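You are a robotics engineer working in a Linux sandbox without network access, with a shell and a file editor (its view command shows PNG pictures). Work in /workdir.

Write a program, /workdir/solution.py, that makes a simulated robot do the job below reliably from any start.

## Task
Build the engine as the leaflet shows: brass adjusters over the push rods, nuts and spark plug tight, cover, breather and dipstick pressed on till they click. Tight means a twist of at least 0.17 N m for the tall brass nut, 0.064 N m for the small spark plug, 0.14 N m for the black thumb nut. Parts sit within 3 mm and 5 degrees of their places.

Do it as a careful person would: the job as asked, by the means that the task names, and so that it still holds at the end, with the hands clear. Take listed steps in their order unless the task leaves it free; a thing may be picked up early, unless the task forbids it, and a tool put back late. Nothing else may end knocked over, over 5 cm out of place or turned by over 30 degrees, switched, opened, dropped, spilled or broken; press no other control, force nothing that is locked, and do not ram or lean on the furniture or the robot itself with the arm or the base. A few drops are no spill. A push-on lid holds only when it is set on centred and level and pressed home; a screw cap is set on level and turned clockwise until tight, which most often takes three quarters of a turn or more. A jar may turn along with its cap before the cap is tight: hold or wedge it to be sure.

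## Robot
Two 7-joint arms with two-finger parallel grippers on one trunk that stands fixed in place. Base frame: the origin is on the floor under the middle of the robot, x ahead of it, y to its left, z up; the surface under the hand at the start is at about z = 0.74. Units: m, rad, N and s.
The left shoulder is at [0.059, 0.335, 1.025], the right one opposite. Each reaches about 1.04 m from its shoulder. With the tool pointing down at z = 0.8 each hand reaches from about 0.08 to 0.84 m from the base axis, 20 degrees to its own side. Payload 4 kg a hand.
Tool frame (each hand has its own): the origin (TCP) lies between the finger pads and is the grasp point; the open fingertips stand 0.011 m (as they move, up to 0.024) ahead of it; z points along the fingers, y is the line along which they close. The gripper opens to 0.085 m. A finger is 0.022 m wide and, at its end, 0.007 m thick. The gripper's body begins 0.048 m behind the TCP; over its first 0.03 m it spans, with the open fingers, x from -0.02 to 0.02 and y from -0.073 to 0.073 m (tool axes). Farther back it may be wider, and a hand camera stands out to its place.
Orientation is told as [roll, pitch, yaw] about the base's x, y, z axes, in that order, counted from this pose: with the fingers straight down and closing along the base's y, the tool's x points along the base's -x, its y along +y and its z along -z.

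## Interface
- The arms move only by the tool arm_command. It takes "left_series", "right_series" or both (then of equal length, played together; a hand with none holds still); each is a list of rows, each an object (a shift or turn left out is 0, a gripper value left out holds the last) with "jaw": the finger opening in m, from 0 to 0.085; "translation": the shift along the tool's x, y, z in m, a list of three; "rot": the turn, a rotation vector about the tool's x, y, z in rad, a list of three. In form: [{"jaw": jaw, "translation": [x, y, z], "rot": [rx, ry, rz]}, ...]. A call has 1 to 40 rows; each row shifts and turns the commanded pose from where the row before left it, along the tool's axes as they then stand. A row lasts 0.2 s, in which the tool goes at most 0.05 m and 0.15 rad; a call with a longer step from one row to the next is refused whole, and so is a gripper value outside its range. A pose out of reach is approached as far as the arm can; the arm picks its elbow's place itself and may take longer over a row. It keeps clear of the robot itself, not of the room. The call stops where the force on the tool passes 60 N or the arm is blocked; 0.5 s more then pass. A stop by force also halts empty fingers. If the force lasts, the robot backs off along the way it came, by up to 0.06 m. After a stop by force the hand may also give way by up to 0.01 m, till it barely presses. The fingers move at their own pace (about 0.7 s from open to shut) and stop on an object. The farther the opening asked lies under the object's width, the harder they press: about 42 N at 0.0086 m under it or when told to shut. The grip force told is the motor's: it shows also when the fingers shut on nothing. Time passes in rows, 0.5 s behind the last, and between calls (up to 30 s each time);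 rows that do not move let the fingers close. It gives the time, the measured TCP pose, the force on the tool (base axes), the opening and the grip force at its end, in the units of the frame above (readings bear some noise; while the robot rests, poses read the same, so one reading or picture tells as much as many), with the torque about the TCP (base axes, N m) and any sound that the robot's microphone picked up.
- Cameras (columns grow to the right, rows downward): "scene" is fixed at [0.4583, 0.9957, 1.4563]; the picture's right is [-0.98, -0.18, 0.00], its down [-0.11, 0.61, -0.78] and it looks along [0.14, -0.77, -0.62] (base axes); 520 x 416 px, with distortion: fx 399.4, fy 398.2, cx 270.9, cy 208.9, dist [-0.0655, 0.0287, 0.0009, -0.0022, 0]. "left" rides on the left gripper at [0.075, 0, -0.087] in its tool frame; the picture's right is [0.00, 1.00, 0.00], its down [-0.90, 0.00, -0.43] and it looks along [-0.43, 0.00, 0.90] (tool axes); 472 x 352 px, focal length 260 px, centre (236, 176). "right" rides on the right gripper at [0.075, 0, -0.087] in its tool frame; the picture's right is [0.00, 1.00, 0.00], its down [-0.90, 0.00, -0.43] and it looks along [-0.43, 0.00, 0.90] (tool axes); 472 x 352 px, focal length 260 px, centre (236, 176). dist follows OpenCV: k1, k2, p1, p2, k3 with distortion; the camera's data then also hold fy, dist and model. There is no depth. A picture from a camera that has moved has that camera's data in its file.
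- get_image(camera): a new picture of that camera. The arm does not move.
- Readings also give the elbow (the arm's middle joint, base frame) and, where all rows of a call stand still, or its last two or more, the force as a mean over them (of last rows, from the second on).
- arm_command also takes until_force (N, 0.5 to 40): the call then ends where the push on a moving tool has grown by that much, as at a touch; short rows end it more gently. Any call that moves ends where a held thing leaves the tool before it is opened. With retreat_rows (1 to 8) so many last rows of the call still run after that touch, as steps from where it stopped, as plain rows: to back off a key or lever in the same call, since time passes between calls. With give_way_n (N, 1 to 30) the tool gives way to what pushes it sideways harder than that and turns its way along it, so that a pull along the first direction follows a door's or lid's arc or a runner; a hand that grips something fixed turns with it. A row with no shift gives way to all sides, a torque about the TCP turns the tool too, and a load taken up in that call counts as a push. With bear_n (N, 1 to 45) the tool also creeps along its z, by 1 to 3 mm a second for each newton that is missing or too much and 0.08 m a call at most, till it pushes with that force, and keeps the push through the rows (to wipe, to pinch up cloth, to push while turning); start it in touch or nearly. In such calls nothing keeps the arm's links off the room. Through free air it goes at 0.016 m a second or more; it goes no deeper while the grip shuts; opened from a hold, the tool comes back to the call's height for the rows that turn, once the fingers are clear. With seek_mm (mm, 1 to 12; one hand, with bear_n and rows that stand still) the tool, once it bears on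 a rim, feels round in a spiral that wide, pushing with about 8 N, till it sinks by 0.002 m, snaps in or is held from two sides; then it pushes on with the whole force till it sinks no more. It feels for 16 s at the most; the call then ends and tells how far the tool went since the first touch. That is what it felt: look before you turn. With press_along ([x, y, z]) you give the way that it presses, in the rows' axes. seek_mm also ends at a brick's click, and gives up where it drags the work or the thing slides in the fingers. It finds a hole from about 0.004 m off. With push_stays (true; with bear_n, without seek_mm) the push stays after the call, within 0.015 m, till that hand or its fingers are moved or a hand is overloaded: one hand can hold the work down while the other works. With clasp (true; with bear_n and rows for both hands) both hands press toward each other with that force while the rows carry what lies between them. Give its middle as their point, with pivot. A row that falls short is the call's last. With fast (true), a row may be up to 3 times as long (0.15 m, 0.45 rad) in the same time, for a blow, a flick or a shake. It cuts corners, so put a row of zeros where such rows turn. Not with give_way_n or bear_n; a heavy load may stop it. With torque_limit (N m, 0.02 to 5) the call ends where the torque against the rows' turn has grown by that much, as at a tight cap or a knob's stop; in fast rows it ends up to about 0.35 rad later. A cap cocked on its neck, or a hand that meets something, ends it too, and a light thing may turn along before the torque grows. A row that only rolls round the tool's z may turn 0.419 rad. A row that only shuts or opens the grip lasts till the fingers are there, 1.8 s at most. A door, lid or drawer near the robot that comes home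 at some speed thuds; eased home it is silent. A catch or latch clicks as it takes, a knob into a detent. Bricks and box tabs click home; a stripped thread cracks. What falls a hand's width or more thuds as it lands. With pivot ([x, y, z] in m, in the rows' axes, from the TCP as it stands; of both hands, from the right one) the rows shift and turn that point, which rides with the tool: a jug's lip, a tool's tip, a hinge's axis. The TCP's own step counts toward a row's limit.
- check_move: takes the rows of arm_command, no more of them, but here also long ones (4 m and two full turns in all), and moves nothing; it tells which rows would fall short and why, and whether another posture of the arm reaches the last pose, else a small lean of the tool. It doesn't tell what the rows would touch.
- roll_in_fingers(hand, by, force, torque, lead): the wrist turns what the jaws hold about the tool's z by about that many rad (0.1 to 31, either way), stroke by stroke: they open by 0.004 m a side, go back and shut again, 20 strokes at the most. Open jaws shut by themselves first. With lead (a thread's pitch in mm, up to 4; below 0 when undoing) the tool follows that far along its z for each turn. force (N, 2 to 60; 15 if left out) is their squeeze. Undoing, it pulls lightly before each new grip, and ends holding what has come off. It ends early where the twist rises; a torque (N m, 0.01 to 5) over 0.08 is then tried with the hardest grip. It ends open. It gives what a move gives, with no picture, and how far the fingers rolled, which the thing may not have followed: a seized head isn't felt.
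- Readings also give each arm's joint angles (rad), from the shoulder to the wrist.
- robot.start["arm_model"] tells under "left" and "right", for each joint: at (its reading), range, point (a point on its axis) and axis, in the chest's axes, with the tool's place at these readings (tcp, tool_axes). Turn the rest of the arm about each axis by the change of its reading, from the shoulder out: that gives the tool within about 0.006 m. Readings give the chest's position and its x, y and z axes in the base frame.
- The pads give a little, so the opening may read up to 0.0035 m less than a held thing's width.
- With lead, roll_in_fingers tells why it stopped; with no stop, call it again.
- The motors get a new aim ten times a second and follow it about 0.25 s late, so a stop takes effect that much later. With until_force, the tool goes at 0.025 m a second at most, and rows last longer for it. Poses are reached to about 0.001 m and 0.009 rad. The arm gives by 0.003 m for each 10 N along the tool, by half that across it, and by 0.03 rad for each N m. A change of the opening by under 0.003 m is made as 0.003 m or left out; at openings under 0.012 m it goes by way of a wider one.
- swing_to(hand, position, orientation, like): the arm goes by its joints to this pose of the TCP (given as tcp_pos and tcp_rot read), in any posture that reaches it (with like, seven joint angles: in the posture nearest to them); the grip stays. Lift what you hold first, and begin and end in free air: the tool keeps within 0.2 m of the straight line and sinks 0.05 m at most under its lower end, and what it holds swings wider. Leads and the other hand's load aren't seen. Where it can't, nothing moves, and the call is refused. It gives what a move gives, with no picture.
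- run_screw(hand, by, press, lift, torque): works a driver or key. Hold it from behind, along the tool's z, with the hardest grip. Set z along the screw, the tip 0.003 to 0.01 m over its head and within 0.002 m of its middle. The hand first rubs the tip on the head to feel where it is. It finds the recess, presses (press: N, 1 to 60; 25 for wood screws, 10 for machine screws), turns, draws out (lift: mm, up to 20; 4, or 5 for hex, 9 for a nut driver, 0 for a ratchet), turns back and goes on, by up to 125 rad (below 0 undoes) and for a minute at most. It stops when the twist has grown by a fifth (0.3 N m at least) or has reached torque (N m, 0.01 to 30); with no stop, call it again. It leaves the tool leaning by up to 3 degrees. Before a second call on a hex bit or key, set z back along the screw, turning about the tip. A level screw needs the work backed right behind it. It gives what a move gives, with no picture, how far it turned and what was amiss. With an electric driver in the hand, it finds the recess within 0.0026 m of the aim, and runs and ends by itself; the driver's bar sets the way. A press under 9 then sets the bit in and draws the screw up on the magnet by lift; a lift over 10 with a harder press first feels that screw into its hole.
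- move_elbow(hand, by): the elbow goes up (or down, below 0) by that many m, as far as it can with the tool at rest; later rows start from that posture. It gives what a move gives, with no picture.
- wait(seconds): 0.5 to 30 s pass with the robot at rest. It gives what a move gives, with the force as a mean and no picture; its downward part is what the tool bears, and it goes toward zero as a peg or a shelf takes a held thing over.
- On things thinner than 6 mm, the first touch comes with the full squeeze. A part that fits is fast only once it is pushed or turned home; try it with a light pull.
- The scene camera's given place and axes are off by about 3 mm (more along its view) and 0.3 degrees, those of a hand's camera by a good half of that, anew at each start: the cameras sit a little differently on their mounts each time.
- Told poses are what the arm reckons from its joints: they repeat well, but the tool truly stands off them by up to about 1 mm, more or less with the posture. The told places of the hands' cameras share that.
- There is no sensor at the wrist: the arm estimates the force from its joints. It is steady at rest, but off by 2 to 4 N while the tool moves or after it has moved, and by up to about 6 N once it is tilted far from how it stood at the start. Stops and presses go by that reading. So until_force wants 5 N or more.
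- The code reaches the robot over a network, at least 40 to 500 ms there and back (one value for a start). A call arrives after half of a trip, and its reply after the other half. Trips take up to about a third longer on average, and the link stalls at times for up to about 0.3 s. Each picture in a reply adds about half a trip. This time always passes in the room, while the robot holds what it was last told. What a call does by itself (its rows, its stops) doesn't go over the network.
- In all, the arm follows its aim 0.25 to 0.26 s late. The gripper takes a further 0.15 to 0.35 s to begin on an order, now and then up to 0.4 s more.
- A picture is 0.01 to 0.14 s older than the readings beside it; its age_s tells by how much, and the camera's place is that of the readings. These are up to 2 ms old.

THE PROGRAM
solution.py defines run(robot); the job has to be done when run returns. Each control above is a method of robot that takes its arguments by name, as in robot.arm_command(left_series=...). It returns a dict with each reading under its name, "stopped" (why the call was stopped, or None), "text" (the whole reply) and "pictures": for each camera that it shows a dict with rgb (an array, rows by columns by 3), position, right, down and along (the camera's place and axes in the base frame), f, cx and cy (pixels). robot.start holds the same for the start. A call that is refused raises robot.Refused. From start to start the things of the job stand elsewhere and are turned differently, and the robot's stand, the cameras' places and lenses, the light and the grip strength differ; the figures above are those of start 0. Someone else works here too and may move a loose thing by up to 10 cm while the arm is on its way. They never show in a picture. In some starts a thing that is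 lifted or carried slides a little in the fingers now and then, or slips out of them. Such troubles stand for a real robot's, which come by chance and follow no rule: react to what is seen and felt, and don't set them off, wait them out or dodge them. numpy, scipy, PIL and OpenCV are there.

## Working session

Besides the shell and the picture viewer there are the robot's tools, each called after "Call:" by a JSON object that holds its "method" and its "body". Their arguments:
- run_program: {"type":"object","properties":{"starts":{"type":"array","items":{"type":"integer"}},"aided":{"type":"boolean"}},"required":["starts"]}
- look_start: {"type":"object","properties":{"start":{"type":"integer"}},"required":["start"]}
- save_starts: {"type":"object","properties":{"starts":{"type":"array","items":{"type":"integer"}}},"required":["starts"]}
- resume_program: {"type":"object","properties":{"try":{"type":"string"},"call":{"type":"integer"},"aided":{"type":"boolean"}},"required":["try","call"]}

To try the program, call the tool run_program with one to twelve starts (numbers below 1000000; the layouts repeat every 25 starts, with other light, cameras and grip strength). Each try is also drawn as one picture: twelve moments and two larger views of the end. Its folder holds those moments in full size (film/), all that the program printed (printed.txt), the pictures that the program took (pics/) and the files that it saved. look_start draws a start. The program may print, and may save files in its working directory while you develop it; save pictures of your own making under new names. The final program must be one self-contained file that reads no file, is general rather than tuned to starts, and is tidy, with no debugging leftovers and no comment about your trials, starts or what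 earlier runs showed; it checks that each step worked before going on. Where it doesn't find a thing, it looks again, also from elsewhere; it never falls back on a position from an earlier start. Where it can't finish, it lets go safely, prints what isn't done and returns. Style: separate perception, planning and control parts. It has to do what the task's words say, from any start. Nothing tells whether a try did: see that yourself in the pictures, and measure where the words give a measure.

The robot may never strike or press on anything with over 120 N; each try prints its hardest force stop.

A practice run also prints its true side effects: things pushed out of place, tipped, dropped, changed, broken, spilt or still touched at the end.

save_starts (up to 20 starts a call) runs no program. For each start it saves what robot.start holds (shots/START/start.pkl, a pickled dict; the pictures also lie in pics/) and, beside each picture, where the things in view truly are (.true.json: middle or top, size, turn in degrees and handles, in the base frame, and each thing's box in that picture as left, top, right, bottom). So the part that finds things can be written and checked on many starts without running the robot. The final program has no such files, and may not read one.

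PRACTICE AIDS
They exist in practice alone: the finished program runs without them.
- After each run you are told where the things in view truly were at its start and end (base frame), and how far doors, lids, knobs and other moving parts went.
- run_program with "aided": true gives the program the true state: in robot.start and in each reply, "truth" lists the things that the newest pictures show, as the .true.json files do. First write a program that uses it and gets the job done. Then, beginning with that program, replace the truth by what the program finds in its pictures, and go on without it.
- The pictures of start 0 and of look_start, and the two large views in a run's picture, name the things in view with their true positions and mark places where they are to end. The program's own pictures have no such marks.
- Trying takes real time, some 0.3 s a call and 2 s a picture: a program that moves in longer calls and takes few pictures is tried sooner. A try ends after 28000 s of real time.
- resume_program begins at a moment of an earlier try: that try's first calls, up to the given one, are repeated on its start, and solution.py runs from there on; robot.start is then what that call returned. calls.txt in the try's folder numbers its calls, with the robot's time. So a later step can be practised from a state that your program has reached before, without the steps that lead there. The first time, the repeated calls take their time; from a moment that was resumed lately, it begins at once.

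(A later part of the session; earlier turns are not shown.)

View /tmp/s1.png

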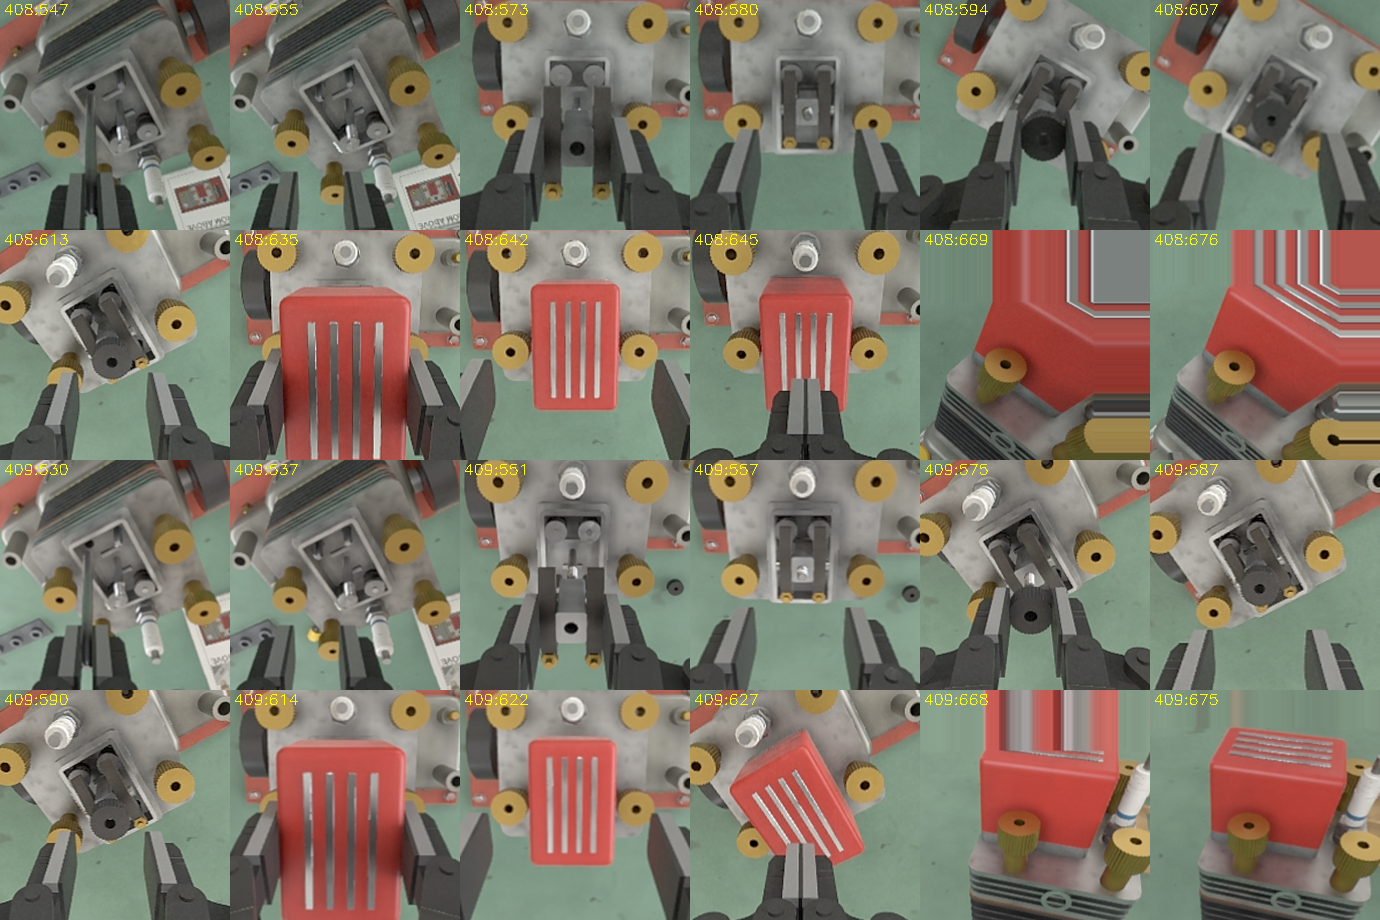

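View /tmp/s2.png

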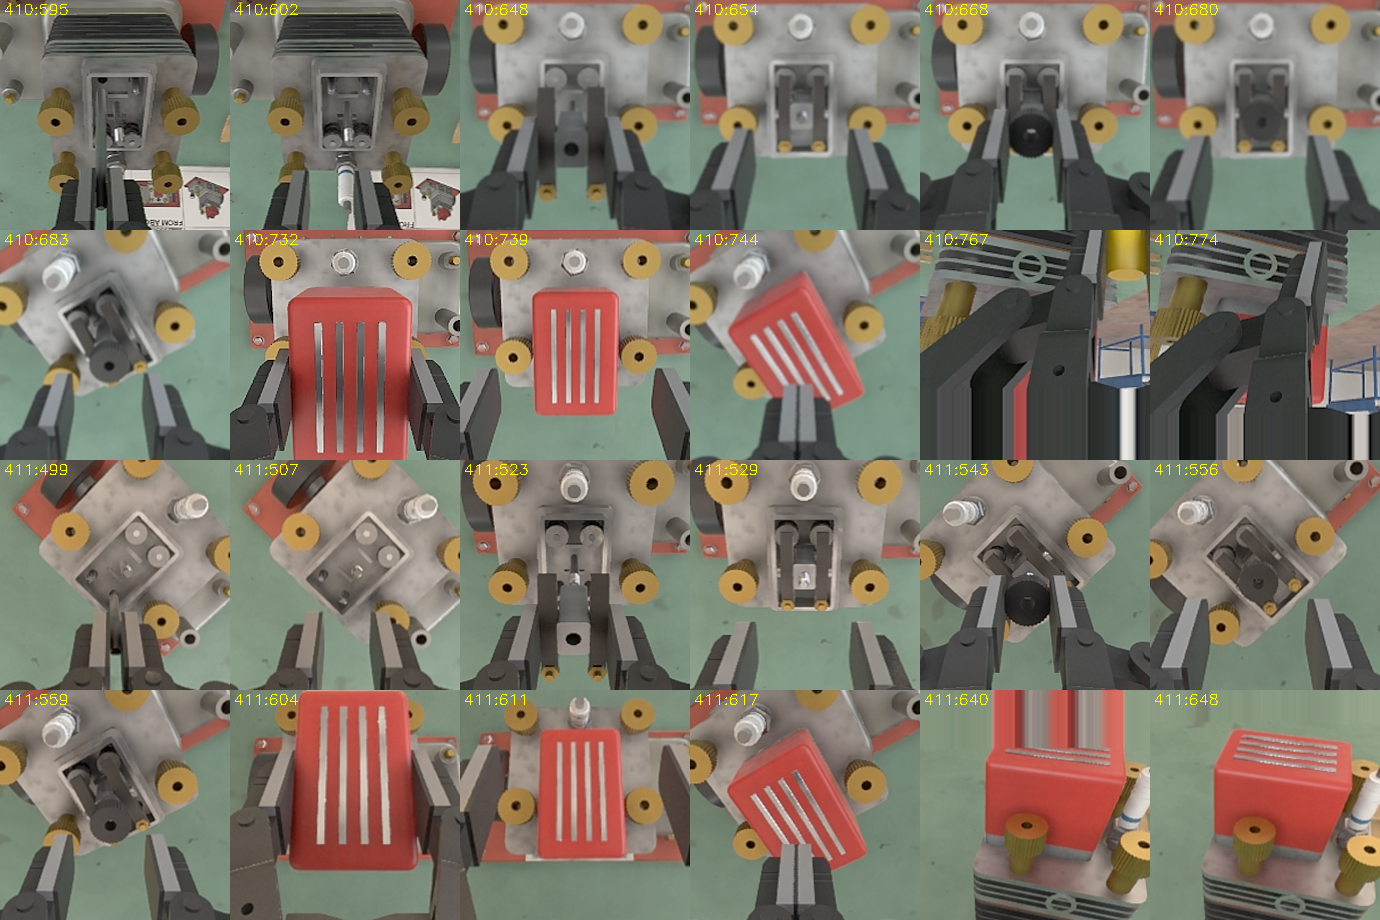

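View /tmp/s3.png

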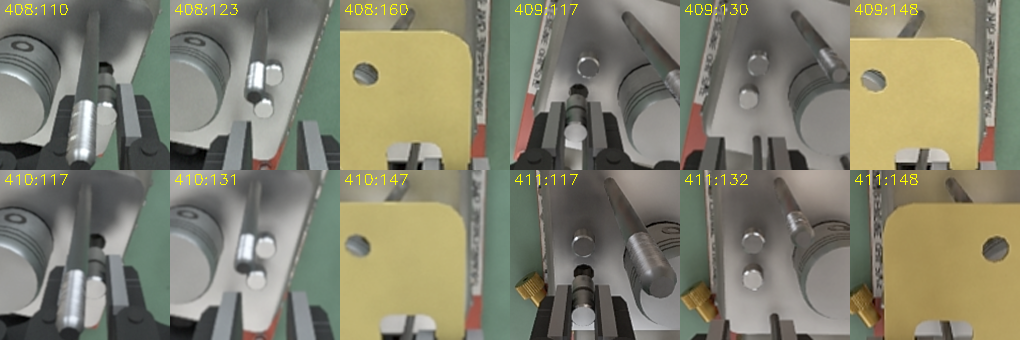

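```bash
cd /workdir && grep -n "torque" solution.py | cut -c1-160; for d in runs/06[678]_start*; do sed "s/^/${d##*start}: /" $d/printed.txt; done; cmp solution.py dev/versions/final_v5.py && echo final
```

```text
677:    torque, or pressed on. It may fall the last drop mm by itself. The host is the thing to aim by.
681:    def __init__(self, part, at, seat, mouth, host, rest=None, drop=0, torque=None, shallow=False, shows=0.5):
682:        self.part, self.host, self.torque, self.shallow, self.shows = part, host, torque, shallow, shows
695:    *[Step(NUT, STUDS[k], 165, 177, CRANKCASE, rest=171, torque=0.28, shallow=True) for k in (0, 3, 1, 2)],
696:    Step(SPARK_PLUG, PLUG_HOLE, 154, 165, HEAD, rest=159, torque=0.12, shallow=True),
699:    Step(THUMB_NUT, ROCKER_STUD, 197, 208, HEAD, rest=203, torque=0.25, shallow=True),
2053:    def screw(self, torque):
2054:        """Turns what is between the fingers clockwise until the twist has risen to the torque
2059:                              lead=THREAD_PITCH / MM, torque=torque)
2062:            stalls = stalls + 1 if "rose to the torque" in reply["text"] else 0
2459:        if step.torque:
2478:        turned, tight = hand.screw(step.torque)
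400: brass nut: the fingers met something at the brass nut
400: rocker: the rocker is not where it was
400: rocker: no rocker is in sight and within reach
401: brass nut: the brass nut slipped out
401: brass nut: the brass nut slipped out
401: brass nut: the brass nut slipped out
401: brass nut: the fingers did not close on the brass nut as they should
424: brass nut: the fingers did not close on the brass nut as they should
406: cam follower: the cam follower is not where it was
406: cam follower: the cam follower is not where it was
406: cam follower: no cam follower is in sight and within reach
406: brass nut: the brass nut slipped out
406: rocker: the rocker slipped out
406: thumb nut: the thumb nut finds no way in
410: rocker cover: the fingers did not close on the rocker cover as they should
411: rocker cover: the rocker cover is not where it was
final
```

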